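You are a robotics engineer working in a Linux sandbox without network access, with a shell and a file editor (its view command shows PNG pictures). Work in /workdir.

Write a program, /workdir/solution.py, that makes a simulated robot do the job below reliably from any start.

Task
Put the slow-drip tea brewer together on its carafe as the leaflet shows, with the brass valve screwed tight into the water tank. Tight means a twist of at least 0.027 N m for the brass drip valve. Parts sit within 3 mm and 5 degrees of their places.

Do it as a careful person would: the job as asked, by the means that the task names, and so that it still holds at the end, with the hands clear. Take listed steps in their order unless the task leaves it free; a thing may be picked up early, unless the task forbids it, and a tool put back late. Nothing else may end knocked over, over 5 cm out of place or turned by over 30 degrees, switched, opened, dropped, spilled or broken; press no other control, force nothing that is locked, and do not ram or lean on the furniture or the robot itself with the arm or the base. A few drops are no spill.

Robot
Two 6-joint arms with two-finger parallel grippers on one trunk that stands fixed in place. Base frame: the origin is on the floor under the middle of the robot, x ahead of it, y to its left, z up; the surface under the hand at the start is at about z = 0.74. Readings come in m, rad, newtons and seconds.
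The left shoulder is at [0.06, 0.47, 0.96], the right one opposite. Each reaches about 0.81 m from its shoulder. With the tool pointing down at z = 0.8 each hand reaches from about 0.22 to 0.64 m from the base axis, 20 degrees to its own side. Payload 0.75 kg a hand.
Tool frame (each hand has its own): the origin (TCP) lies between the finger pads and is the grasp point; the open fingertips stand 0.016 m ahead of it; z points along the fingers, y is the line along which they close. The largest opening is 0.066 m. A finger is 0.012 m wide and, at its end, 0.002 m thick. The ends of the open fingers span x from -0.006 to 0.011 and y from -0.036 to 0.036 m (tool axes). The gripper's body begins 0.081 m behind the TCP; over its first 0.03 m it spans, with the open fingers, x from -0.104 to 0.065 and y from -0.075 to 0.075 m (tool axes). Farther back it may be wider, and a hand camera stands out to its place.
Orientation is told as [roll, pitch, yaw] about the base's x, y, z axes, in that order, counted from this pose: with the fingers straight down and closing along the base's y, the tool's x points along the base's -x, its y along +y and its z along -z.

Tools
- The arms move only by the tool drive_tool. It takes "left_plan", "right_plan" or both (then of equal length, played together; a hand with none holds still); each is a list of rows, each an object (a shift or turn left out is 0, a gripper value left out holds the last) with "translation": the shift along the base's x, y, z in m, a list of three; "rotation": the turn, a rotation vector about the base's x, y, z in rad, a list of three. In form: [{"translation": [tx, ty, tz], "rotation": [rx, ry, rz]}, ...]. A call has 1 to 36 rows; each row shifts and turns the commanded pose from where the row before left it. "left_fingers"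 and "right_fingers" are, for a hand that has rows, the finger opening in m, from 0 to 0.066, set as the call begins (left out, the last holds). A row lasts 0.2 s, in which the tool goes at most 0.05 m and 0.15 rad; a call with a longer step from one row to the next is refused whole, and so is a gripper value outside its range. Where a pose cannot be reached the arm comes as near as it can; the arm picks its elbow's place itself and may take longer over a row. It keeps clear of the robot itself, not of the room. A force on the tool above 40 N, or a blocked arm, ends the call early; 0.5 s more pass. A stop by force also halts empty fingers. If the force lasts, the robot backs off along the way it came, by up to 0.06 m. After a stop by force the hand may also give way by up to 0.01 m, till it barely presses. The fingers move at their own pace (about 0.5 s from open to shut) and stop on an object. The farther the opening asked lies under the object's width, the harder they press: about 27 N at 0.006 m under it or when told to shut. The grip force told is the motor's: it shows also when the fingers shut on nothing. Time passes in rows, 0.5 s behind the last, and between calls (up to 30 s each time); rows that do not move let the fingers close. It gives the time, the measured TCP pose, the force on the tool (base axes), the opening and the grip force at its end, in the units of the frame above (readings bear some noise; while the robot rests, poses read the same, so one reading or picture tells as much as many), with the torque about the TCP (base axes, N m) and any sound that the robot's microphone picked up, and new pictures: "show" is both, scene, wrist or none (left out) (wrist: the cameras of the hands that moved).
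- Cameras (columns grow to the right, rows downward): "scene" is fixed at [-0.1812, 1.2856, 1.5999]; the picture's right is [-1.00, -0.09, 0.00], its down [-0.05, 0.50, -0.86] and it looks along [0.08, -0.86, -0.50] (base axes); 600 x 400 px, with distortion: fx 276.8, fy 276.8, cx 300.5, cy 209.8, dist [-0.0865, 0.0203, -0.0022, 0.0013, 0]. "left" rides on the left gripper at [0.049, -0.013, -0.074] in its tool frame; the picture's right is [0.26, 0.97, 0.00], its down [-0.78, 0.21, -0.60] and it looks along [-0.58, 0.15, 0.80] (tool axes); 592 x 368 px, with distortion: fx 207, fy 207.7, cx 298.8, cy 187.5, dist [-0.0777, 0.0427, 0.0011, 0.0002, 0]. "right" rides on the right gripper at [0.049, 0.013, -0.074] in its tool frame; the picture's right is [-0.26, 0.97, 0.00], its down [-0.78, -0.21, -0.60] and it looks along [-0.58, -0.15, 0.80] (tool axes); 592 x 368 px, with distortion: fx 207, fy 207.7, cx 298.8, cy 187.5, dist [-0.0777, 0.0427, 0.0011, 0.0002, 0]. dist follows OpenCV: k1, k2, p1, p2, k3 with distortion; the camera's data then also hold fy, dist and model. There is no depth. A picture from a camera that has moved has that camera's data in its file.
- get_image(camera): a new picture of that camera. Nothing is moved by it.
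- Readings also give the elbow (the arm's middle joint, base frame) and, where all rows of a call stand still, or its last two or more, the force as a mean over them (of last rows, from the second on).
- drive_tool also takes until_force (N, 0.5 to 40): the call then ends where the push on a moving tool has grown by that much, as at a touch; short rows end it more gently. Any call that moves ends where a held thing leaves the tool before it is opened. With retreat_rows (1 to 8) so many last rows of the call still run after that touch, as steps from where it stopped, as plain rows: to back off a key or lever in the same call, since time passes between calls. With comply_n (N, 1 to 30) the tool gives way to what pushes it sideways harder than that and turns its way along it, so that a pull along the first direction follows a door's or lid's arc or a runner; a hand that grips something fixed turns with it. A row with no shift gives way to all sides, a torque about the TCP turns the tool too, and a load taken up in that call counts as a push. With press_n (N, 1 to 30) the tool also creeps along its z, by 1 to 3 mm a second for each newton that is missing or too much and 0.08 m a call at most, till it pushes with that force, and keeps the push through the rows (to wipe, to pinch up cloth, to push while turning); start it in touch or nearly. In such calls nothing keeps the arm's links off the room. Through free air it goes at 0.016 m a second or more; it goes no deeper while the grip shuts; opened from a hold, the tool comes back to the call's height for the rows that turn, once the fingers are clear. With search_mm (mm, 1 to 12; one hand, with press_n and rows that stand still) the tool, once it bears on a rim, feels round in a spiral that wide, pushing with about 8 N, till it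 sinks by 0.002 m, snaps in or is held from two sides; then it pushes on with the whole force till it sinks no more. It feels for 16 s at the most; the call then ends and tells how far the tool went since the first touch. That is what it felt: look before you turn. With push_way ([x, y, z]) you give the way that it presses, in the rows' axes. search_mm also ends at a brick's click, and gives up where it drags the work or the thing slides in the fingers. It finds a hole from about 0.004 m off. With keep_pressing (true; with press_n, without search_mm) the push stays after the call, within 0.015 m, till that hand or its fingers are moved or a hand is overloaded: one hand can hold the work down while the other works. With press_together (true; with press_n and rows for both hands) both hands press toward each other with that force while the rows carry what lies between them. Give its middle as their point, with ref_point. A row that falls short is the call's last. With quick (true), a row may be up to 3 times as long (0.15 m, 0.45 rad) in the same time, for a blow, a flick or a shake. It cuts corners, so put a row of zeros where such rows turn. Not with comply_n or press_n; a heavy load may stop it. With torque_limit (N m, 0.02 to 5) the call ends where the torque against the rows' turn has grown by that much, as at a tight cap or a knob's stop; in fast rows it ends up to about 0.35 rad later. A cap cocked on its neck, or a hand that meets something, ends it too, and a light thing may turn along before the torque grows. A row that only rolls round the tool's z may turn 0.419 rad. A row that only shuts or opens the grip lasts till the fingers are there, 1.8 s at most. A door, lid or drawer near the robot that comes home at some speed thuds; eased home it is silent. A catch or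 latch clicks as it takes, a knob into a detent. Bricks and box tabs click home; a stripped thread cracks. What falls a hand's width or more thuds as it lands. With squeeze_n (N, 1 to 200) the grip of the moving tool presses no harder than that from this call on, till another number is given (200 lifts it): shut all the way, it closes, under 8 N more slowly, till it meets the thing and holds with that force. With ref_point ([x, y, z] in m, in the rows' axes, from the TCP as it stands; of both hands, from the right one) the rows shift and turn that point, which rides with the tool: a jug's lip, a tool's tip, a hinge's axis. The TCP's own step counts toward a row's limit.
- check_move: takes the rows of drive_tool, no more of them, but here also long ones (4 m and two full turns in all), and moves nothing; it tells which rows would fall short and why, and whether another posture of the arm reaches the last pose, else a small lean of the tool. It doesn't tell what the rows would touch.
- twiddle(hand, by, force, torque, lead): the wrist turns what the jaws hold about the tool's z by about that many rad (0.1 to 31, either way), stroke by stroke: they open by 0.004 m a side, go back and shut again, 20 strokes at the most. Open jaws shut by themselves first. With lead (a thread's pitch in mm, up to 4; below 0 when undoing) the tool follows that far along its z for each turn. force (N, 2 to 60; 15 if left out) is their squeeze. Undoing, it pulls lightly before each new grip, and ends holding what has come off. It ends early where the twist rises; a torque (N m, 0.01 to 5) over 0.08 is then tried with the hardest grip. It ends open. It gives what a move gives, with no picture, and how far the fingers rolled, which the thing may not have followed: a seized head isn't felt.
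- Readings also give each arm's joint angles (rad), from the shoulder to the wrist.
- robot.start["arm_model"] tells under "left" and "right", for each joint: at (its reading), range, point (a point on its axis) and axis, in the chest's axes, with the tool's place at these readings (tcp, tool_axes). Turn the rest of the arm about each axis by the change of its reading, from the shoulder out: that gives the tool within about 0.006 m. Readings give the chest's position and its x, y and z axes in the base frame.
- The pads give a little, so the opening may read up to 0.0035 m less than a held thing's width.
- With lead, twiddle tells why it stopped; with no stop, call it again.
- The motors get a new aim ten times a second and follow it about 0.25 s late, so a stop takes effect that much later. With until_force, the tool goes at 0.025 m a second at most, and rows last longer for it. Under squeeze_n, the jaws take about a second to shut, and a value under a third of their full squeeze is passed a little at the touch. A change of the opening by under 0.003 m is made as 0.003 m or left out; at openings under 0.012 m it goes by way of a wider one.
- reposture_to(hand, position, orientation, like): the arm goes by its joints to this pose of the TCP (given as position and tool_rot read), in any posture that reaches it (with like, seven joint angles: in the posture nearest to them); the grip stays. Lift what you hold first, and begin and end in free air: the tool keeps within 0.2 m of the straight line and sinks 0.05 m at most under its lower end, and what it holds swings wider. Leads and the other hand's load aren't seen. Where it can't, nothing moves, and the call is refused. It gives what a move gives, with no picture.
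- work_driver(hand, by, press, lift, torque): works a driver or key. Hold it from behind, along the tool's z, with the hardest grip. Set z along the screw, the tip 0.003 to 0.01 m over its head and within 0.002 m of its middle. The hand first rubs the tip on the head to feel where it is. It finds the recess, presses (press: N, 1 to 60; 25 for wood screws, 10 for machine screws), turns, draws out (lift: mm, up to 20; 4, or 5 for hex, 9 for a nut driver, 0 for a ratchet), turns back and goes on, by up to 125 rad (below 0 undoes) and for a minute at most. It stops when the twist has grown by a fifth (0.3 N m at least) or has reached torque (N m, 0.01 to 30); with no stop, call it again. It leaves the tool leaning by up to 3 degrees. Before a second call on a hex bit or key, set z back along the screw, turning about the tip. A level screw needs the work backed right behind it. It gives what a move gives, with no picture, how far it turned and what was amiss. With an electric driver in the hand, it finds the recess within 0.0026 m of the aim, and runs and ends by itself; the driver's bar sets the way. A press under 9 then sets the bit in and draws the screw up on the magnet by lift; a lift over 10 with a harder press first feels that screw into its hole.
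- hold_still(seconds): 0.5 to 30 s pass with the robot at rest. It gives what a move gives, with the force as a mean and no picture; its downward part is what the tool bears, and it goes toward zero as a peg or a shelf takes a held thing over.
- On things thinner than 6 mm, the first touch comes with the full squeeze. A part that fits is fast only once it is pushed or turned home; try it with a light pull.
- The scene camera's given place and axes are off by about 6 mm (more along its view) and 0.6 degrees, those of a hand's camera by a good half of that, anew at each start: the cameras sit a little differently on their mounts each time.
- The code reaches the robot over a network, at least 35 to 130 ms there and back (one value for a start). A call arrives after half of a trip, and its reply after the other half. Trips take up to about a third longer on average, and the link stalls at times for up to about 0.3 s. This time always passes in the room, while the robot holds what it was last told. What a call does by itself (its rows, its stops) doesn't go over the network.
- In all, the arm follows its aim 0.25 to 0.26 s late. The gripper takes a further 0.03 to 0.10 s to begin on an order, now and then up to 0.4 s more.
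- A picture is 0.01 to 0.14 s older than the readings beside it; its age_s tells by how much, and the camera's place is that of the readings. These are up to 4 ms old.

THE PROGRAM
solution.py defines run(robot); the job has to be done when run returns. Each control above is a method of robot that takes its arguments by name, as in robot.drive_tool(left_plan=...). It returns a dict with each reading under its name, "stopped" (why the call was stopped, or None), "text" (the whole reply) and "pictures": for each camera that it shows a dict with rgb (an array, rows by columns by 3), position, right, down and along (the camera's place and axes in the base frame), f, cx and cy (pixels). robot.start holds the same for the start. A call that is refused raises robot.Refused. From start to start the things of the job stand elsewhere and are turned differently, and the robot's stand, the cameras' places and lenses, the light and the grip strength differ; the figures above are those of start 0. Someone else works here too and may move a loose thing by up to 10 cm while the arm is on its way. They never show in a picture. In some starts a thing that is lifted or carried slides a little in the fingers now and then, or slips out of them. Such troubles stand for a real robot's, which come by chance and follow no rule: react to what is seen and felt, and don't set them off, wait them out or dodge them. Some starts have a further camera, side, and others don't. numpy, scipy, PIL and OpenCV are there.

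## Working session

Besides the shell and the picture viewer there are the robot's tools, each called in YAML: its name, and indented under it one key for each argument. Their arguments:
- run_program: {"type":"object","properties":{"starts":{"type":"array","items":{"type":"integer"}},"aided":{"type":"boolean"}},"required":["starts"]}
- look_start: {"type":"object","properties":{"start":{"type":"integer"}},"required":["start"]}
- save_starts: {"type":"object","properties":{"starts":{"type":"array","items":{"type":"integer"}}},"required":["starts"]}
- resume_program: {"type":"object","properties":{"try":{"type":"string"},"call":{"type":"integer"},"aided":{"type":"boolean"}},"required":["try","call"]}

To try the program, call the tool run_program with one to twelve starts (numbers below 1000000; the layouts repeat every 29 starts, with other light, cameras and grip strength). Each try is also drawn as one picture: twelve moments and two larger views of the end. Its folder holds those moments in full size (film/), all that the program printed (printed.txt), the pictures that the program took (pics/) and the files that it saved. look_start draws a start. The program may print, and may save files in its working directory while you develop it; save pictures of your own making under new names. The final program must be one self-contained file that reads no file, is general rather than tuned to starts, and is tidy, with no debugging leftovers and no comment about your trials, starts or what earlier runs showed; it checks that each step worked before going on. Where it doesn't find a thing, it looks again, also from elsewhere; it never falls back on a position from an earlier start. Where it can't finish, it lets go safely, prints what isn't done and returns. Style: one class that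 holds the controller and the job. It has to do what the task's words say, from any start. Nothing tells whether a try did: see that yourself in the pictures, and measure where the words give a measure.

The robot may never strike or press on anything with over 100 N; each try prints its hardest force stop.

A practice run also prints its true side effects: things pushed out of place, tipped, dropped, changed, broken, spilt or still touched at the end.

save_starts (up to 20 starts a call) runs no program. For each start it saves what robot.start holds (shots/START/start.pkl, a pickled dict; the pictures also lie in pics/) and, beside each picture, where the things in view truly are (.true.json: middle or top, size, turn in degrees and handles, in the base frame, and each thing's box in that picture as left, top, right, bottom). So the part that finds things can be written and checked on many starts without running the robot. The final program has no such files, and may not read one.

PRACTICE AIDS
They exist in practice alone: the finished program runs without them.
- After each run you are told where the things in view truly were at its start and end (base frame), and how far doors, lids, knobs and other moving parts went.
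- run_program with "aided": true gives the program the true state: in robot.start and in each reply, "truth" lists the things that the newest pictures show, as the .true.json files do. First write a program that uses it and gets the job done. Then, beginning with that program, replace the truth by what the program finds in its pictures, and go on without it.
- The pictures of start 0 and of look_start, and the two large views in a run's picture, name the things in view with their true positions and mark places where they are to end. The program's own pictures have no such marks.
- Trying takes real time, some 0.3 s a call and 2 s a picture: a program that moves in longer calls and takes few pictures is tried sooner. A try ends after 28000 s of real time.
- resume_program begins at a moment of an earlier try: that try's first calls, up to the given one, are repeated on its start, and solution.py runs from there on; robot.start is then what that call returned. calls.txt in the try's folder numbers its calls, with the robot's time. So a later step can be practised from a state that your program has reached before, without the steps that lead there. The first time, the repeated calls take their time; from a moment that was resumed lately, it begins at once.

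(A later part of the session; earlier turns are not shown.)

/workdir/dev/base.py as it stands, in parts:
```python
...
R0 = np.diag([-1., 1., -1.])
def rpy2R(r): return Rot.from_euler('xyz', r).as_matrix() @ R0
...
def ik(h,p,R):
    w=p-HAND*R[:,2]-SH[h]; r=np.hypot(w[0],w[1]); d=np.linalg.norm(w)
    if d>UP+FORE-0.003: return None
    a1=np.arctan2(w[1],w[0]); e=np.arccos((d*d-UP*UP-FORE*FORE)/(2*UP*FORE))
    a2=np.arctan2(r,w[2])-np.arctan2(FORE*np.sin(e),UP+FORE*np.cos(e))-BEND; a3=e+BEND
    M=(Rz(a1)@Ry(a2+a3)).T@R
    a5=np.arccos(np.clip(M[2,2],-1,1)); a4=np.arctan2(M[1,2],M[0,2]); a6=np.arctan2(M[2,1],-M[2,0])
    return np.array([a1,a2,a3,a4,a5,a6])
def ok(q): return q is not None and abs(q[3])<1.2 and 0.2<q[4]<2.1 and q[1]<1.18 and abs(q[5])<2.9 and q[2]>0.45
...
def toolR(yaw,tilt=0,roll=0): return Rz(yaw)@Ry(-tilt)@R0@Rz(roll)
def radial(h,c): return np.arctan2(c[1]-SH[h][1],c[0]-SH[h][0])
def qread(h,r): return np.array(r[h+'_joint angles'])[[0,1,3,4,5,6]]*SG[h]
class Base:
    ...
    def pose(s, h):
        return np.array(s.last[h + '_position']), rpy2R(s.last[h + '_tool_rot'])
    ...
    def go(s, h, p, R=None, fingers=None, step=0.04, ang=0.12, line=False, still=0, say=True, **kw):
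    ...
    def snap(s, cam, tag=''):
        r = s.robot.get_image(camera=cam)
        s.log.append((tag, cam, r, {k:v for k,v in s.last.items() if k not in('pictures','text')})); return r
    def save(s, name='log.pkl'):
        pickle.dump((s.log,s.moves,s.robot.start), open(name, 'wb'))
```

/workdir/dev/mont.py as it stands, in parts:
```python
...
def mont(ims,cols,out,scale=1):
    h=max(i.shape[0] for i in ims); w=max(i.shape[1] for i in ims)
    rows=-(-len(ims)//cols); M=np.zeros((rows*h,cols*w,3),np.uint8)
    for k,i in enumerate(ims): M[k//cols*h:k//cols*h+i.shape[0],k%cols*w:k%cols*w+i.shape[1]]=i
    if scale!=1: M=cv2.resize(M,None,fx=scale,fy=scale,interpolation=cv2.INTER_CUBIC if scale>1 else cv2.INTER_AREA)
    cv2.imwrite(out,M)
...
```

```bash
cd /workdir; cat > dev/an1.py <<'E'
import sys; sys.path.insert(0,'/workdir/dev')
from base import *
from scipy.optimize import least_squares
np.set_printoptions(suppress=True,precision=1,linewidth=170)
for run in ('008_start0','008_start3'):
    log,moves,start=pickle.load(open(f'/workdir/runs/{run}/log.pkl','rb'))
    for H in('left','right'):
        Rs=rpy2R(start[H+'_tool_rot'])
        def data(dp):
            prev=None;E=[];D=[];Q=[];F=[]
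            for h,p,R,r in moves:
                if h!=H: continue
                qc=ik(h,p+dp,R@Rs.T@R0); q=ik(h,np.array(r[h+'_position']),rpy2R(r[h+'_tool_rot']))
                if qc is None: prev=None; continue
                if q is None: q=qread(h,r)
                if prev is not None: E.append(q-qc);D.append(qc-prev);Q.append(q);F.append(r[h+'_ft_force']+r[h+'_moment'])
                prev=qc
            return map(np.array,(E,D,Q,F))
        E,D,Q,F=data(np.zeros(3))
        print(run,H,start[H+'_tool_rot'])
        if run.endswith('0') and H=='left':
            for e,d,q,f in zip(E,D,Q,F): print((e*1e3).round(0),(d*100).round(0),(q*100).round(0),f[:3].round(0),(f[3:]*100).round(0))
        print(E.mean(0)*1e3,E.std(0)*1e3)
E
python3 dev/an1.py
```

```text
008_start0 left [0.004, 0.008, -0.002]
[ 3. 17. 11. -3. -1.  2.] [  0.  -2.  24.  -0. -21.   0.] [-54.  80. 100.  -1. 126.   0.] [14. -8.  1.] [16. 26.  0.]
[ 3. -5. 14. -5. -2.  3.] [ -0.   2. -24.   0.  21.  -0.] [-54.  80.  76.  -1. 147.   0.] [-20.  12.  -4.] [-12. -21.  -2.]
[  3.  34. -16.  -5.  20.   5.] [ -8. -50.  85.  -0. -25.   0.] [-62.  34. 158.  -1. 125.   1.] [13. -9. -1.] [24. 23.  2.]
[  3. -12.   2.  -6.   9.  10.] [  0.  16.  19.  -0. -35.   0.] [-62.  46. 179.  -1.  89.   1.] [ 2. -1.  5.] [25. 22. -3.]
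[ 1. 21. 25. -7. -5. 10.] [ -0. -16. -19.   0.  35.  -0.] [-62.  33. 162.  -1. 123.   1.] [ 2. -1. -6.] [-16. -19.   1.]
[  4. -11.  30.  -6.  -7.   6.] [  -7.   67. -110.   -0.   -8.   -0.] [-68.  97.  53.  -1. 115.   1.] [-22.  18.  -2.] [-11. -29.   3.]
[ 2. 31. 15. -5. -1.  5.] [  0.  -3.  35.  -0. -32.   0.] [-69.  98.  86.  -1.  83.   1.] [ 16. -13.  -3.] [25. 17.  1.]
[  2. -10.  24.  -9.  -5.  10.] [ -0.   3. -35.   0.  32.  -0.] [-69.  97.  52.  -1. 115.   1.] [-20.  17.  -2.] [-13. -12.  -1.]
[ 1. 31.  0. -6.  5.  8.] [ 57. -57.  94.   0.  13.  -0.] [-12.  44. 144.  -1. 129.   1.] [17. -3. -2.] [ -8. -24.  -2.]
[  2. -12.  -4.  -6.  18.   5.] [  0.  11.  18.  -0. -29.   0.] [-12.  50. 162.  -1. 101.   1.] [2. 0. 5.] [ 6. 34. -4.]
[ 4. 37.  4. -6.  5.  8.] [ -0. -11. -18.   0.  29.  -0.] [-11.  44. 145.  -1. 129.   1.] [ 2. -1. -8.] [ -6. -21.   6.]
[ 2. -4. 12. -8.  6.  5.] [-108.   43.  -69.   -0.  -14.    0.] [-120.   83.   76.   -1.  115.    1.] [-8. 23. -3.] [ 7.  5. -1.]
[  0. -12.  14.  -7.  -0.   8.] [  0.   7.  29.  -0. -36.   0.] [-120.   89.  105.   -1.   79.    1.] [ 1. -4.  4.] [33.  4. -1.]
[ 2. 38. 23. -8. -7. 10.] [ -0.  -7. -29.   0.  36.  -0.] [-120.   87.   77.   -1.  114.    1.] [ 1. -2. -7.] [-25.  -7.   0.]
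[ 6. -3. 15. -7. -2.  7.] [ 15.   5. -15.   0.  50.  -0.] [-104.   88.   62.   -1.  165.    1.] [-14.  24.  -5.] [-30.  -9.  -3.]
[ 4. 36. 10. -6.  5.  5.] [  0.  -4.  32.  -0. -28.   0.] [-105.   88.   93.   -1.  137.    0.] [ 14. -23.  -3.] [23. 23. -2.]
[ 2. -1. 21. -6. -3.  2.] [ -0.   4. -32.   0.  28.  -0.] [-105.   88.   62.   -1.  165.    0.] [-10.  18.  -4.] [-21.  -7.  -2.]
[ 1. 25. -3. -8. 15.  8.] [  8. -65. 110.  -0. -45.   0.] [-97.  26. 170.  -1. 121.   1.] [  9. -13.  -1.] [32.  9.  0.]
[  6. -19.   1. -11.  17.  17.] [  0.  19.  19.  -0. -39.   0.] [-97.  41. 190.  -2.  83.   2.] [ 1. -2.  5.] [33. 12. -5.]
[  5.  27.   8. -13.   4.  14.] [ -0. -19. -19.   0.  39.  -0.] [-97.  26. 171.  -2. 120.   2.] [ 1. -0. -7.] [-20.  -9.   4.]
[ 4. 14. -3. -9. 17.  8.] [ 46. -35.  45.  -0. -10.   0.] [-51. -10. 215.  -1. 111.   1.] [10. -6. -0.] [11. 29.  4.]
[  8.  16.   1. -15.   6.  19.] [-25. -16. -15.  32.   8. -72.] [-77. -26. 201.  30. 118. -69.] [ 2. -0. -8.] [-30. -12. -11.]
[ 10.  -4.  -3. -10.  11.  -0.] [-18.  30. -49. -24.  65. 128.] [-95.   2. 152.   7. 184.  56.] [-6. 10. -7.] [-20. -25.   3.]
[ 3. -5. 11. -5.  6.  5.] [ 66.  51. -59. -29. -19. -40.] [-30.  53.  94. -22. 164.  17.] [-19.   5.  -5.] [18. 28. -9.]
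[ 8. 19. -6. -8.  7.  6.] [-71. -26.  68.  43.  24.  11.] [-101.   29.  161.   21.  188.   28.] [  8. -13.  -2.] [-32. -10.  -3.]
[  9.  21. -12. -12.  25.  12.] [ 51. -35.  27. -30. -61.  11.] [-50.  -6. 187. -10. 130.  40.] [11. -6.  1.] [18. 25. -5.]
[ 1. -7.  6. -3.  2. 13.] [ 13.  46. -52.  32.  50. -99.] [-37.  38. 137.  23. 177. -59.] [-9.  3. -1.] [-5. 20. -2.]
[  6.  16.   3. -14.  15.  15.] [-53. -31.  59. -10. -98.  59.] [-90.   8. 196.  12.  80.   1.] [  8. -11.  -1.] [30. 10.  2.]
[-1. 20.  9. -0. 10.  1.] [ 61.  -5.  -1. -21.  -6. -54.] [-29.   4. 196.  -7.  74. -55.] [ 6. -2. -5.] [12.  4. -1.]
[ 15.  23.  -7. -14.  17.  15.] [-20. -48.  -0.  -0.  57. 105.] [-48. -44. 194.  -9. 131.  51.] [ 3. -1. -6.] [-10. -30.   7.]
[ -6. -13.  20.   2.  -2.   1.] [  31.   83.  -56.  -11.   -0. -119.] [-19.  35. 141. -18. 129. -69.] [-14.   3.  -2.] [ 14.  25. -11.]
[  7.  23. -21. -13.  12.   6.] [ 51. -72.  48.  17.  33. 102.] [ 33. -33. 184.  -2. 164.  33.] [10.  3.  4.] [  1. -28.   2.]
[ 3.8 10.3  6.4 -7.5  6.   7.7] [ 3.7 17.8 12.1  3.8  8.5  4.7]
008_start0 right [-0.012, 0.008, 0.002]
[-3.   8.3 -7.1  5.7 18.4 -5.2] [ 2.7 17.1 13.1  5.2  6.9  5.8]
008_start3 left [0.009, 0.005, 0.0]
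[  5.1   8.7  -1.7 -10.4  17.    6.5] [ 2.9 18.6 14.9  3.5 11.7  4.7]
008_start3 right [-0.009, 0.005, 0.002]
[-2.6 11.1  4.7  5.6  9.3 -6.1] [ 2.5 18.6 16.2  3.   9.   4.4]
```

```bash
cd /workdir; cat > dev/cam.py <<'E'
import numpy as np, cv2
def camR(P): return np.array([P['right'],P['down'],P['along']]).T
def proj(P,X,R=None,c=None):
    R=camR(P) if R is None else R; c=P['position'] if c is None else c
    Y=(np.asarray(X)-c)@R; x=Y[...,0]/Y[...,2]; y=Y[...,1]/Y[...,2]; k1,k2,p1,p2,k3=P['dist']; r2=x*x+y*y; d=1+r2*(k1+r2*(k2+r2*k3))
    return np.stack([P['f']*(x*d+2*p1*x*y+p2*(r2+2*x*x))+P['cx'],P['fy']*(y*d+p1*(r2+2*y*y)+2*p2*x*y)+P['cy']],-1)
def crop(P,X,half=0.05,n=420,R=None,c=None):
    "virtual upright pinhole view aimed at X"
    c=P['position'] if c is None else c
    z=X-c; d=np.linalg.norm(z); z=z/d; x=-camR(P)[:,0]; x=x-z*(x@z); x/=np.linalg.norm(x); y=np.cross(z,x)
    g=np.linspace(-half,half,n); W=X+g[None,:,None]*x+g[:,None,None]*y
    uv=proj(P,W,R,c).astype(np.float32)
    return cv2.remap(P['rgb'],uv[...,0],uv[...,1],cv2.INTER_CUBIC)[...,::-1].copy()
E
python3 - <<'E'
import sys; sys.path.insert(0,'/workdir/dev')
from cam import *; from mont import mont; import pickle
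ims=[]
log,moves,start=pickle.load(open('/workdir/runs/008_start0/log.pkl','rb'))
for t,c,r,l in log:
    if c=='left' and (t.endswith('lo') or 'valve' in t):
        T={x['name']:np.array(x['centre']) for x in r['truth']}
        i=crop(r['pictures'][c],T[t[:-3]],0.07 if 'carafe' in t else 0.055,440); ims.append(i)
mont(ims,4,'/workdir/pics/a.png')
E
```

```text
(no output)
```

View /workdir/pics/a.png

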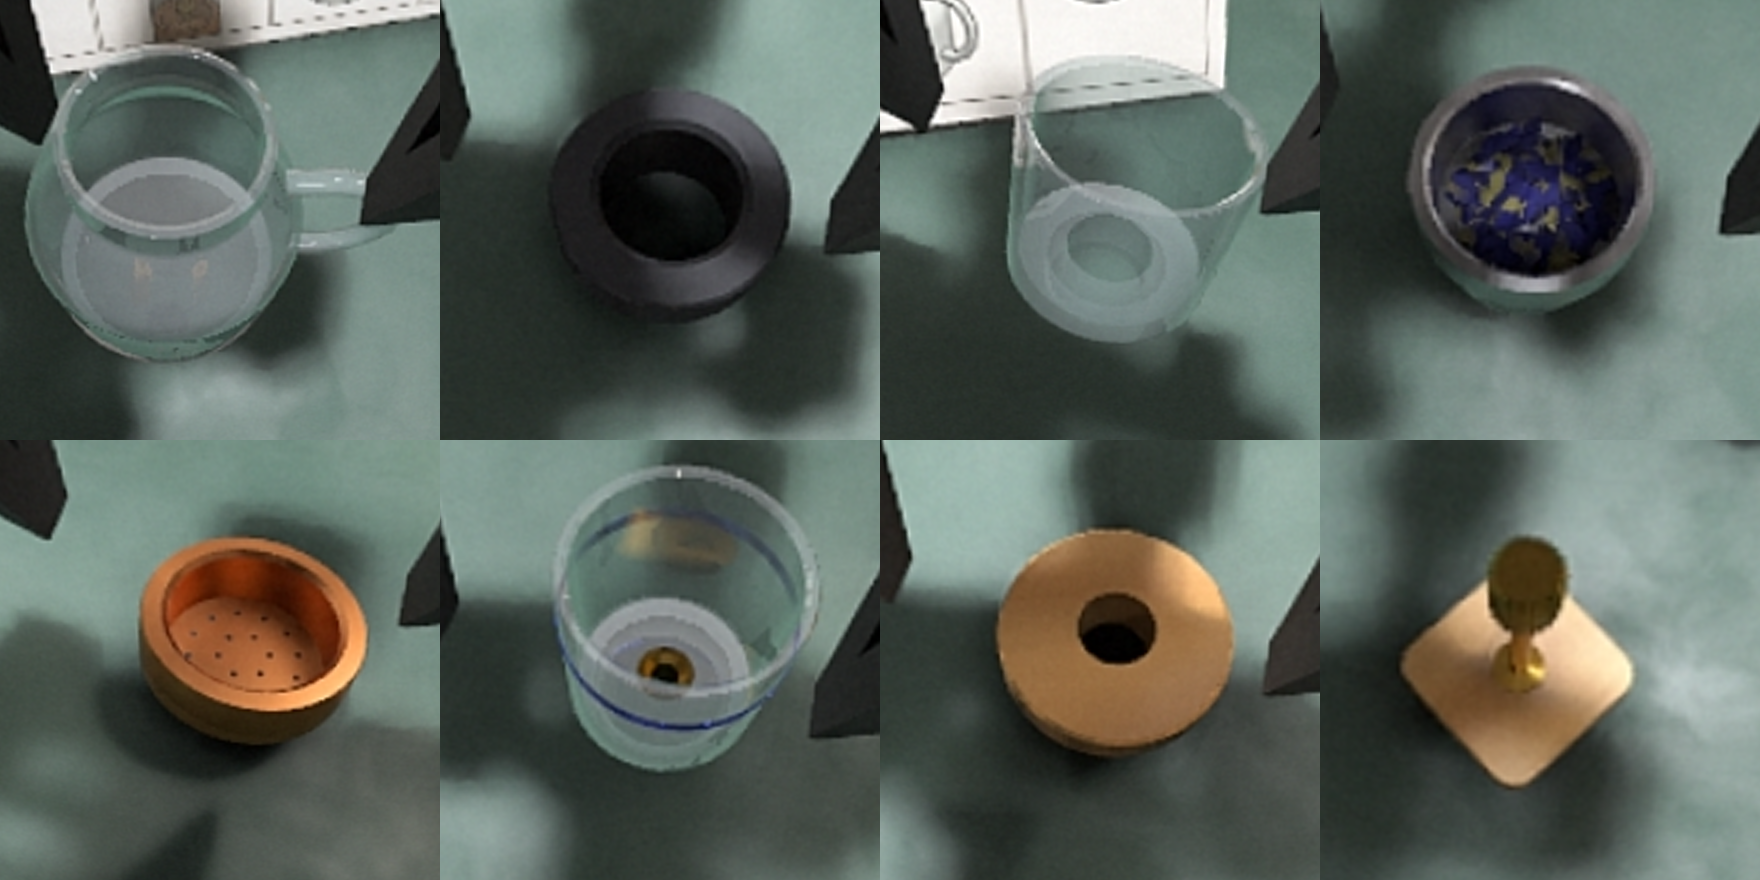

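```bash
cd /workdir; cat > dev/e6.py <<'E'
def run(robot):
    b = Base(robot)
    T={}
    for t in robot.start['truth']: T[t['name']]=np.array(t['centre'])
    park={'left':[0.3,0.55,1.08],'right':[0.3,-0.55,1.08]}
    b.go('right',park['right'],toolR(0),say=False)
    def settle(h,p,R):
        b.go(h,p+[0,0,0.012],R,line=True,say=False)
        e=p-b.pose(h)[0]
        if e[2]<0: b.go(h,b.cmd[h][0]+[0,0,e[2]],line=True,say=False,still=2)
    for h in ('left','right'):
        for n,c in T.items():
            if n in('leaflet','bamboo valve holder'): continue
            best=None
            d=0.085 if n=='glass carafe' else 0.065
            for dy in np.arange(-1.2,1.21,0.15):
                yaw=radial(h,c)+dy; u=np.array([np.cos(yaw),np.sin(yaw),0])
                p=c*[1,1,0]-d*u+[0,0,0.772 if n!='brass drip valve' else 0.79]
                if p[0]<0.27: continue
                for tilt in np.arange(0.9,-0.01,-0.1):
                    R=toolR(yaw,tilt)
                    if ok(ik(h,p,R)) and ok(ik(h,p+[0,0,0.15],R)): break
                else: continue
                pts=[p,p-0.05*u,p-0.09*u]
                if any(np.linalg.norm((o-x)[:2])<(0.115 if m=='glass carafe' else 0.085) for m,o in T.items() if np.linalg.norm((o-c)[:2])>0.01 for x in pts): continue
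                sc=tilt-0.1*abs(dy)
                if best is None or sc>best[0]: best=sc,p,R
            if best is None or best[0]<0.25: continue
            sc,p,R=best; print(h,n,round(sc,2))
            b.go(h,p+[0,0,0.15],R,say=False); b.snap(h,n+' up')
            settle(h,p+[0,0,0.05],R); b.snap(h,n+' mi')
            settle(h,p,R); b.snap(h,n+' si')
            b.go(h,p+[0,0,0.15],R,line=True,say=False)
        b.go(h,park[h],toolR(0),say=False)
    b.save()
E
cat dev/base.py dev/e6.py > solution.py
```

```text
(no output)
```

run_program:
  starts: [0,9,21]
  aided: true

```text
start 0: the program ran to its end; ended at 133 s after 111 calls; force stops 0; side effects: none; picture: runs/009_start0/film.png
truly, at the start (base frame, m): glass carafe middle [0.555, 0.169, 0.784], turned -106.0 degrees; black collar middle [0.411, 0.217, 0.753], turned -151.0 degrees; short glass chamber middle [0.583, 0.038, 0.769], turned 36.0 degrees; steel flower basket middle [0.52, 0.415, 0.763], turned -77.0 degrees; copper shower plate middle [0.292, -0.128, 0.75], turned -135.0 degrees; blue-striped water tank middle [0.343, -0.025, 0.775], turned 90.0 degrees; bamboo lid middle [0.289, 0.131, 0.749], turned -120.0 degrees; brass drip valve middle [0.314, 0.324, 0.803], turned -59.0 degrees; bamboo valve holder middle [0.314, 0.324, 0.751], turned -59.0 degrees
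truly, at the end (base frame, m): glass carafe middle [0.511, 0.297, 0.784], turned -143.0 degrees; black collar middle [0.411, 0.217, 0.753], turned -151.0 degrees; short glass chamber middle [0.583, 0.038, 0.769], turned 36.0 degrees; steel flower basket middle [0.52, 0.415, 0.763], turned -77.0 degrees; copper shower plate middle [0.292, -0.128, 0.75], turned -135.0 degrees; blue-striped water tank middle [0.344, -0.028, 0.775], turned 91.0 degrees; bamboo lid middle [0.289, 0.131, 0.749], turned -120.0 degrees; brass drip valve middle [0.314, 0.324, 0.803], turned -59.0 degrees
left glass carafe 0.8
left black collar 0.8
left short glass chamber 0.83
left steel flower basket 0.8
left blue-striped water tank 0.8
go left [ 0.278 -0.025  0.818] err [-1.2  2.1 17.2] [-0.21 -0.4  -0.42] F [-0.2, -2.1, 4.8] gap 0.0659 None ["left hand out of reach, approached as far as the arm can: row 1 (row 1: the arm would meet the robot's body; short by 0.014 m and 0.0 rad)"]
go left [ 0.278 -0.025  0.784] err [-1.2  2.3 51. ] [-0.14 -0.4  -0.44] F [-0.4, -3.0, 4.4] gap 0.0659 None ["left hand out of reach, approached as far as the arm can: row 1 (row 1: the arm would meet the robot's body; short by 0.032 m and 0.0 rad)"]
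go left [ 0.278 -0.025  0.721] err [ -1.3   2.3 113.8] [-0.14 -0.46 -0.5 ] F [-0.5, -2.1, 3.9] gap 0.0659 None ["left hand out of reach, approached as far as the arm can: row 1 (row 1: the arm would meet the robot's body; short by 0.032 m and 0.0 rad)"]
left brass drip valve 0.8
right glass carafe 0.9
right black collar 0.89
right short glass chamber 0.84
right copper shower plate 0.8
right blue-striped water tank 0.8
right bamboo lid 0.59

start 9: the program ran to its end; ended at 109 s after 93 calls; force stops 0; side effects: none; picture: runs/009_start9/film.png
truly, at the start (base frame, m): glass carafe middle [0.319, -0.106, 0.784], turned -101.0 degrees; black collar middle [0.48, 0.226, 0.753], turned -6.0 degrees; short glass chamber middle [0.504, -0.258, 0.769], turned -136.0 degrees; steel flower basket middle [0.366, 0.106, 0.763], turned -76.0 degrees; copper shower plate middle [0.521, 0.08, 0.75], turned -96.0 degrees; blue-striped water tank middle [0.453, -0.028, 0.775], turned -6.0 degrees; bamboo lid middle [0.63, 0.115, 0.749], turned -166.0 degrees; brass drip valve middle [0.524, 0.311, 0.803], turned -122.0 degrees; bamboo valve holder middle [0.524, 0.311, 0.751], turned -122.0 degrees
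truly, at the end (base frame, m): glass carafe middle [0.319, -0.106, 0.784], turned -101.0 degrees; black collar middle [0.48, 0.226, 0.753], turned -6.0 degrees; short glass chamber middle [0.504, -0.258, 0.769], turned -136.0 degrees; steel flower basket middle [0.366, 0.106, 0.763], turned -76.0 degrees; copper shower plate middle [0.521, 0.08, 0.75], turned -96.0 degrees; blue-striped water tank middle [0.453, -0.028, 0.775], turned -6.0 degrees; bamboo lid middle [0.63, 0.115, 0.749], turned -166.0 degrees; brass drip valve middle [0.524, 0.311, 0.803], turned -122.0 degrees
left glass carafe 0.5
left black collar 0.53
left steel flower basket 0.8
go left [0.302 0.094 0.765] err [-2.1  6.2 14.1] [ 0.42 -0.57 -0.58] F [-1.8, 10.2, 5.9] gap 0.0659 None ["left hand out of reach, approached as far as the arm can: row 1 (row 1: the arm would meet the robot's body; short by 0.008 m and 0.0 rad)"]
left copper shower plate 0.78
left bamboo lid 0.81
left brass drip valve 0.8
right glass carafe 0.8
right short glass chamber 0.8
right steel flower basket 0.81
right blue-striped water tank 0.78

start 21: the program ran to its end; ended at 156 s after 111 calls; force stops 0; side effects: none; picture: runs/009_start21/film.png
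truly, at the start (base frame, m): glass carafe middle [0.476, -0.009, 0.784], turned 67.0 degrees; black collar middle [0.343, -0.112, 0.753], turned -3.0 degrees; short glass chamber middle [0.329, -0.005, 0.769], turned -79.0 degrees; steel flower basket middle [0.394, 0.409, 0.763], turned -67.0 degrees; copper shower plate middle [0.439, -0.219, 0.75], turned -21.0 degrees; blue-striped water tank middle [0.331, -0.293, 0.775], turned -178.0 degrees; bamboo lid middle [0.369, 0.2, 0.749], turned -105.0 degrees; brass drip valve middle [0.457, 0.223, 0.803], turned -57.0 degrees; bamboo valve holder middle [0.457, 0.223, 0.751], turned -57.0 degrees
truly, at the end (base frame, m): glass carafe middle [0.476, -0.009, 0.784], turned 67.0 degrees; black collar middle [0.343, -0.112, 0.753], turned -3.0 degrees; short glass chamber middle [0.329, -0.005, 0.769], turned -79.0 degrees; steel flower basket middle [0.394, 0.409, 0.763], turned -67.0 degrees; copper shower plate middle [0.439, -0.219, 0.75], turned -21.0 degrees; blue-striped water tank middle [0.331, -0.293, 0.775], turned -178.0 degrees; bamboo lid middle [0.369, 0.2, 0.749], turned -105.0 degrees; brass drip valve middle [0.457, 0.223, 0.803], turned -57.0 degrees
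left glass carafe 0.8
left black collar 0.81
go left [ 0.28  -0.098  0.816] err [-2.9  4.6 14.3] [ 0.18  0.14 -0.44] F [-1.8, 9.5, 4.9] gap 0.0659 None ["left hand out of reach, approached as far as the arm can: row 1 (row 1: the arm would meet the robot's body; short by 0.011 m and 0.0 rad)"]
go left [ 0.28  -0.098  0.784] err [-2.8  4.5 46.5] [ 0.12  0.03 -0.48] F [-1.3, 8.3, 4.5] gap 0.0659 None ["left hand out of reach, approached as far as the arm can: row 1 (row 1: the arm would meet the robot's body; short by 0.032 m and 0.0 rad)"]
go left [ 0.28  -0.098  0.726] err [ -2.8   4.4 104.9] [ 0.12  0.03 -0.48] F [-0.7, 8.3, 5.0] gap 0.0659 None ["left hand out of reach, approached as far as the arm can: row 1 (row 1: the arm would meet the robot's body; short by 0.032 m and 0.0 rad)"]
left short glass chamber 0.78
left steel flower basket 0.8
left bamboo lid 0.8
left brass drip valve 0.78
right glass carafe 0.8
right black collar 0.8
go right [ 0.279 -0.102  0.813] err [-0.   0.1 23.8] [ 0.15 -0.66  0.49] F [0.3, 1.1, 4.4] gap 0.0659 None ["right hand out of reach, approached as far as the arm can: row 1 (row 1: the arm would meet the robot's body; short by 0.015 m and 0.0 rad)"]
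go right [ 0.279 -0.102  0.784] err [-0.   0.  52.4] [ 0.15 -0.66  0.49] F [-0.2, 1.1, 5.6] gap 0.0659 None ["right hand out of reach, approached as far as the arm can: row 1 (row 1: the arm would meet the robot's body; short by 0.028 m and 0.0 rad)"]
go right [ 0.279 -0.102  0.72 ] err [ -0.2   0.  116.6] [ 0.15 -0.66  0.61] F [-0.3, 0.9, 4.4] gap 0.0659 None ["right hand out of reach, approached as far as the arm can: row 1 (row 1: the arm would meet the robot's body; short by 0.034 m and 0.0 rad)"]
right short glass chamber 0.54
go right [ 0.27  -0.033  0.683] err [ -1.    1.2 124.4] [ 1.09 -0.31  0.51] F [0.3, 2.4, 4.9] gap 0.0659 None ["right hand out of reach, approached as far as the arm can: row 3 (row 3: the arm would meet the robot's body; short by 0.009 m and 0.0 rad)"]
right copper shower plate 0.8
right blue-striped water tank 0.8
right bamboo lid 0.86
go right [ 0.3  -0.55  1.08] err [ 45.5  13.6 105.3] [-1.62  1.18  1.62] F [-8.1, 1.3, -9.3] gap 0.0659 stopped in row 29 (right hand): the arm was blocked; the commanded pose is now the measured one
```

```bash
cd /workdir; python3 - <<'E'
import sys; sys.path.insert(0,'/workdir/dev')
from cam import *; from mont import mont; import pickle,glob
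ims=[]
for f in sorted(glob.glob('/workdir/runs/009*/log.pkl')):
  log,moves,start=pickle.load(open(f,'rb'))
  for k,(t,c,r,l) in enumerate(log):
    if t.endswith('si'):
        T={x['name']:np.array(x['centre']) for x in r['truth']}
        if t[:-3] not in T: continue
        i=crop(r['pictures'][c],T[t[:-3]],0.07 if 'carafe' in t or 'valve' in t else 0.048,300); cv2.putText(i,f.split('/')[3][4:]+c+str(k),(3,14),0,0.5,(0,255,255),1); ims.append((t,i))
ims=[i for t,i in sorted(ims,key=lambda a:a[0])]
mont(ims,6,'/workdir/pics/a.png')
E
```

```text
(no output)
```

View /workdir/pics/a.png

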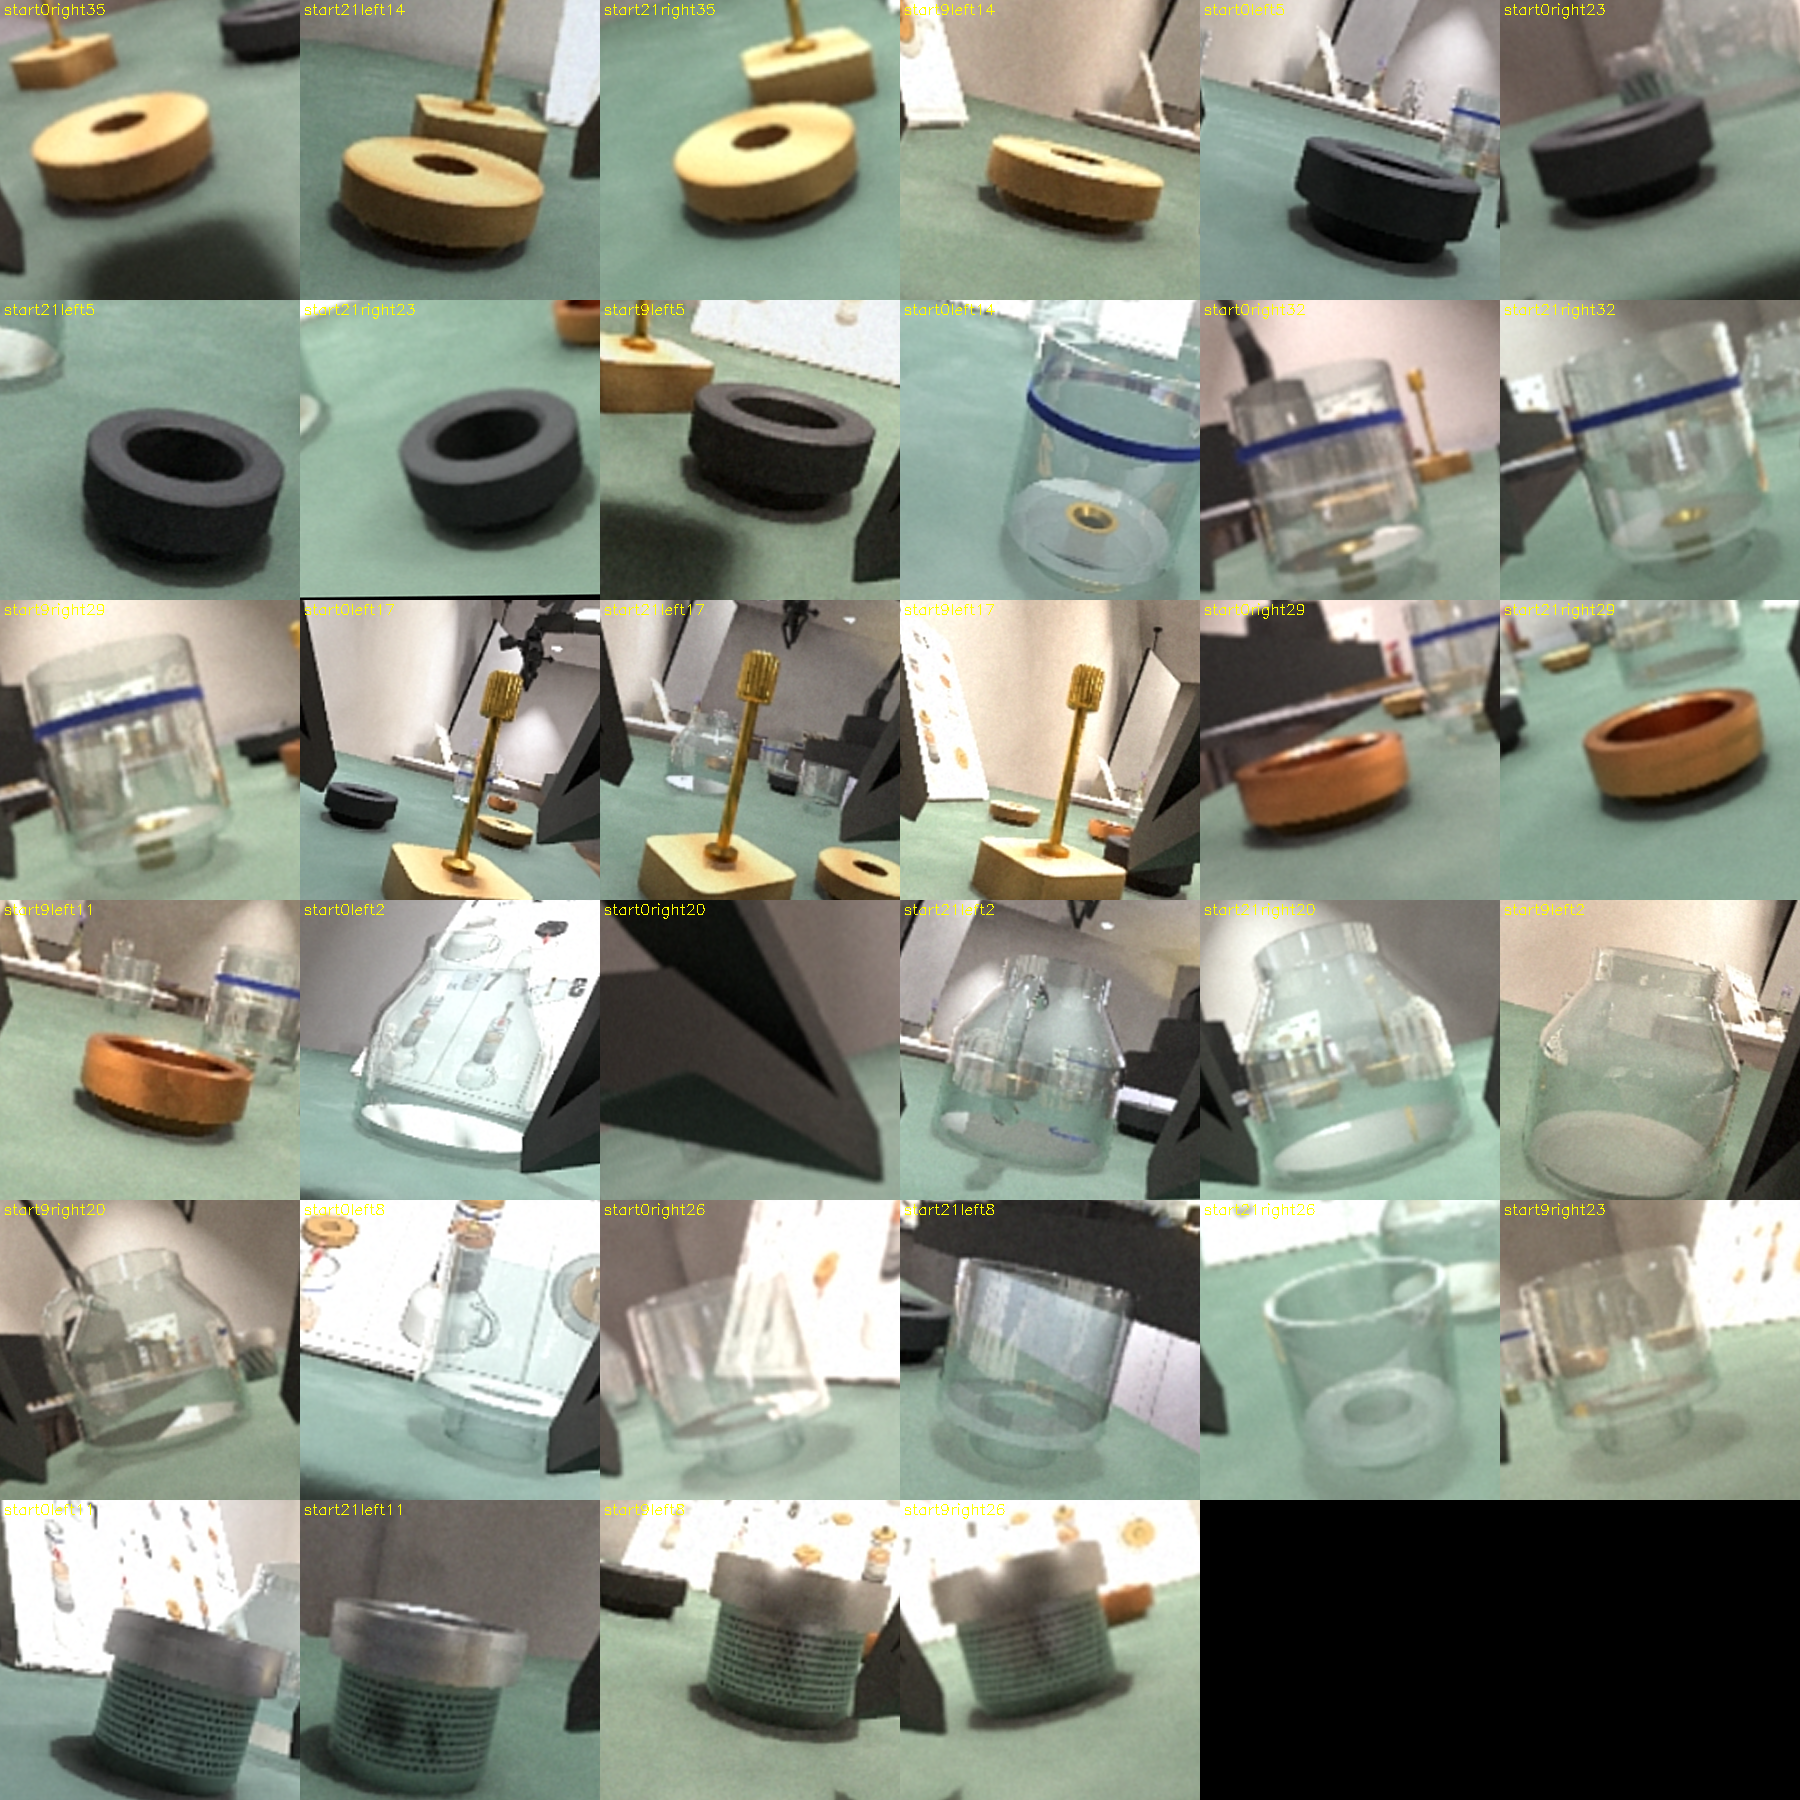

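```bash
cd /workdir; cat > dev/eng.py <<'E'
import sys; sys.path.insert(0,'/workdir/dev')
from base import *; from cam import *
from scipy.optimize import least_squares, minimize
import glob
NAMES={'glass carafe':'carafe','black collar':'collar','short glass chamber':'chamber','steel flower basket':'basket','copper shower plate':'plate','blue-striped water tank':'tank','bamboo lid':'lid','brass drip valve':'valve','bamboo valve holder':'holder'}
def truthpos(r): return {NAMES[t['name']]:np.array([t['centre'][0],t['centre'][1],t['foot_top_z'][0]]) for t in r['truth'] if t['name'] in NAMES}
def samp(im,uv):
    sh=uv.shape[:-1]; u=uv.reshape(-1,2).astype(np.float32); n=len(u); pad=(-n)%1024
    u=np.vstack([u,np.zeros((pad,2),np.float32)]).reshape(-1,1024,2)
    o=cv2.remap(im,u,None,cv2.INTER_LINEAR,borderMode=cv2.BORDER_CONSTANT).reshape(n+pad,-1)[:n]
    return o.reshape(sh+((im.shape[2],) if im.ndim==3 else ()))
def fingermask(rgb):
    g=cv2.GaussianBlur(rgb.astype(np.float32),(0,0),1.0); m=g.max(2)
    d=((m<75)&(g[...,1]-g[...,0]<0.12*m+2)).astype(np.uint8)
    n,l=cv2.connectedComponents(d); keep=set(l[-1,:])|set(l[250:,0])|set(l[250:,-1]); keep.discard(0)
    return cv2.dilate(np.isin(l,list(keep)).astype(np.uint8),np.ones((7,7)))>0
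class Shot:
    def __init__(s,P):
        s.P=P; s.R=camR(P); s.c=np.array(P['position']); s.L=np.log(P['rgb'].astype(np.float32)+25); s.free=(~fingermask(P['rgb'])).astype(np.float32); s.G={}
        s.free[:2]=0;s.free[-2:]=0;s.free[:,:2]=0;s.free[:,-2:]=0
    def grad(s,sig):
        if sig not in s.G:
            b=cv2.GaussianBlur(s.L,(0,0),sig); f=s.free[...,None]
            s.G[sig]=(cv2.Sobel(b,-1,1,0,ksize=1)*.5*f,cv2.Sobel(b,-1,0,1,ksize=1)*.5*f)
        return s.G[sig]
    def ng(s,uv,n,sig):
        gx,gy=s.grad(sig); return samp(gx,uv)*n[...,:1]+samp(gy,uv)*n[...,1:]
    def pn(s,X,T,R=None,c=None):
        R=s.R if R is None else R; c=s.c if c is None else c
        a=proj(s.P,X,R,c); b=proj(s.P,X+T*1e-4,R,c)-a; b/=np.linalg.norm(b,axis=-1,keepdims=True)+1e-12
        Y=(X-c)@R; a=np.where(((Y[...,2]>0.02)&(np.hypot(Y[...,0],Y[...,1])<1.75*Y[...,2]))[...,None],a,-50)
        return a,np.stack([-b[...,1],b[...,0]],-1)
def circle(o,r,z,n=48):
    a=np.arange(n)*2*np.pi/n; e=np.c_[np.cos(a),np.sin(a),0*a]
    return o+e*r*1e-3+[0,0,z*1e-3],np.c_[-e[:,1],e[:,0],0*a]
def shots(pat):
    for f in sorted(glob.glob(pat)):
        log,moves,start=pickle.load(open(f+'/log.pkl','rb'))
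        for k,(t,c,r,l) in enumerate(log): yield f.split('/')[-1],k,t,c,r,l
E
cat > dev/an2.py <<'E'
from eng import *
np.set_printoptions(suppress=True,precision=1,linewidth=170)
C={'collar':[(29,26,0),(17,24.5,0)],'lid':[(29,19,0),(10,19,0)],'plate':[(28,21,0),(22,20,0)],'basket':[(28,46,0),(23,45,0)],'tank':[(26.7,70,1),(28,51.5,2)],'chamber':[(26.7,58,1)],'carafe':[(25.5,88,1)]}
out={}
for run,k,t,c,r,l in shots('/workdir/runs/00[89]_*'):
    S=Shot(r['pictures'][c]); T=truthpos(r)
    X=[];D=[];K=[];O=[]
    for n,o in T.items():
        if n in C and np.linalg.norm(o-S.c)<0.5:
            for rr,z,kind in C[n]:
                x,d=circle(o,rr,z,36); X.append(x);D.append(d);K+=[kind]*36;O+=[n]*36
    if not X: continue
    X,D,K,O=np.vstack(X),np.vstack(D),np.array(K),np.array(O)
    def val(uv,n,sig):
        g=S.ng(uv,n,sig); tt=S.ng(uv,n[...,::-1]*[1,-1],sig)
        v=np.tanh(np.linalg.norm(g,axis=-1)*sig/0.08)-np.tanh(np.linalg.norm(tt,axis=-1)*sig/0.08)
        d=max(sig,1.0)*1.0
        rg=(S.ng(uv-n*d,n,sig)-S.ng(uv+n*d,n,sig))[...,0]*.5
        return np.where(K==0,v,np.tanh(np.where(K==1,rg,-rg)*sig/0.04))
    def pose(x): return Rot.from_rotvec(x[:3]).as_matrix()@S.R,S.c+x[3:]
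    def score(x,sig):
        uv,n=S.pn(X,D,*pose(x)); return val(uv,n,sig).sum()-0.5*(x[3:]@x[3:])/0.012**2*3
    rng=np.random.default_rng(0)
    uv0,n0=S.pn(X,D); Jm=np.stack([(S.pn(X,D,*pose(e*1e-4))[0]-uv0)/1e-4 for e in np.eye(6)],-1); Jm[np.abs(Jm)>2e4]=0
    sd=np.array([.035,.035,.02,.008,.008,.008]); xs=rng.normal(size=(3000,6))*sd
    for it,(sig,keep,m) in enumerate([(2.5,60,25),(2.5,30,25),(1.6,20,25),(1.6,8,40),(1.0,4,60),(1.0,1,1)]):
        uv=uv0+np.einsum('pij,kj->kpi',Jm,xs); sc=val(uv,n0[None],sig).sum(1)-1.5*(xs[:,3:]**2).sum(1)/0.012**2
        xs=xs[np.argsort(-sc)[:keep]]
        if m>1: xs=np.vstack([xs,np.repeat(xs,m,0)+rng.normal(size=(keep*m,6))*sd*0.2*0.65**it])
    x=xs[0]; res=minimize(lambda y:-score(x+y*sd*0.1,1.0),np.zeros(6),method='Powell',options=dict(xtol=0.03,ftol=1e-4)); x=x+res.x*sd*0.1
    uv,n=S.pn(X,D,*pose(x)); v=val(uv,n,1.0); fr=samp(S.free,uv)
    per={o:round(float(v[O==o].mean()),2) for o in set(O) if fr[O==o].mean()>0.6}
    out[run,k]=(x,per)
pickle.dump(out,open('/workdir/dev/poses0.pkl','wb'))
E
cd dev; time python3 an2.py; python3 - <<'E'
import pickle,numpy as np
np.set_printoptions(suppress=True,precision=1,linewidth=170)
o=pickle.load(open('poses0.pkl','rb'))
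for (run,k),(x,per) in o.items():
    if run=='008_start0': print(k,np.degrees(x[:3]),x[3:]*1e3,sum(v>0.35 for v in per.values()),len(per))
E
```

```text
0 [ 0.2  2.  -2.8] [ -4.2 -14.1   0.8] 1 1
1 [-5.   2.4 -0.7] [-2.2 -3.6  1.3] 1 1
2 [-1.   3.6  3.1] [4.2 0.9 7.6] 4 5
3 [ 2.2 -0.6  0.4] [-8.6  3.6 15.1] 0 3
4 [-0.8  1.2  0.5] [-5.5  3.8  2.6] 1 1
5 [1.2 4.1 1.1] [ 1.2  6.7 11. ] 1 1
6 [-1.2  2.  -0.7] [ 1.5 -1.4  0.1] 1 1
7 [-1.4  1.  -0.9] [-1.2  2.   5.4] 1 1
8 [1.1 2.4 1.9] [-2.3  4.4  1.5] 1 1
9 [-1.2  1.8  2.3] [ 3.1  8.1 -1.7] 1 1
10 [-0.2  3.2  2.2] [2.8 6.  7.5] 1 1
11 [0.9 2.4 0.2] [3.6 4.9 5.7] 1 1
12 [-0.1  3.3  3.3] [1.4 3.1 6.1] 4 4
13 [-0.4  3.2  2.6] [ 5.9 11.   5. ] 1 2
14 [-1.6  3.9  3. ] [7.1 2.3 7.8] 2 3
15 [-1.9  3.6  2. ] [2.4 8.2 8.9] 2 2
16 [ 0.8  1.8 -0.8] [-1.1  1.1  8.8] 1 1
17 [-1.7  0.9  1.7] [-8.7 -0.4  8.4] 1 2
18 [-1.   1.3  2.8] [-2.4 10.4  5. ] 3 3
19 [-2.7  3.5  2.5] [3.1 7.6 4.9] 3 4
20 [1.1 5.  1.3] [-15.2  -3.3  -1.9] 0 0
21 [-0.8  3.6  3.5] [0.8 5.2 5.4] 2 3
22 [-5.  -2.4 -2.3] [  0.1   1.8 -17. ] 0 2
23 [-3.6  3.1  1.5] [-0.6 11.1  0.4] 3 3
24 [-2.2  1.7 -2.2] [  9.9 -16.4   0.4] 0 0
25 [ 0.4  1.3 -1. ] [-1.6 -3.4 -0.7] 3 4
26 [-0.8  0.5 -1.9] [-2.2 -2.6  4.8] 3 4
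27 [ 0.1  2.  -0.6] [ 0.7 -5.   3.8] 2 3
28 [-0.3  1.6 -1.1] [ 0.3 -3.6  5.1] 2 3
29 [-3.2 -0.6 -0.8] [-7.6  3.4  3.7] 2 3
30 [-2.6  0.5 -1.6] [ 0.2 -3.3  5.5] 2 4
31 [ 0.2  1.9 -1.4] [-1.1 -2.5  3.8] 1 2
32 [ 0.2  2.1 -1.1] [-0.9 -5.1  4.6] 3 4
33 [-0.5  1.2  2.1] [-0.  0.  0.] 0 0
34 [ 0.8  1.9 -0.3] [-1.3 -0.9  8.4] 1 1
35 [-0.3  2.   0.3] [ 0.6 -4.9  4.6] 5 5
36 [2.6 4.7 2.3] [-2.8  1.9  0.5] 0 1
37 [-0.5  1.2  2.1] [-0.  0.  0.] 0 0
38 [-0.8  1.9 -0.2] [-1.3  9.3  5.8] 2 2
39 [-1.  -0.3 -0.6] [  3.    3.6 -14.1] 1 2
40 [-1.2  0.8 -0.4] [-11.4   0.7  12.2] 3 3
real	2m28.896s
user	2m28.392s
sys	0m15.748s
```

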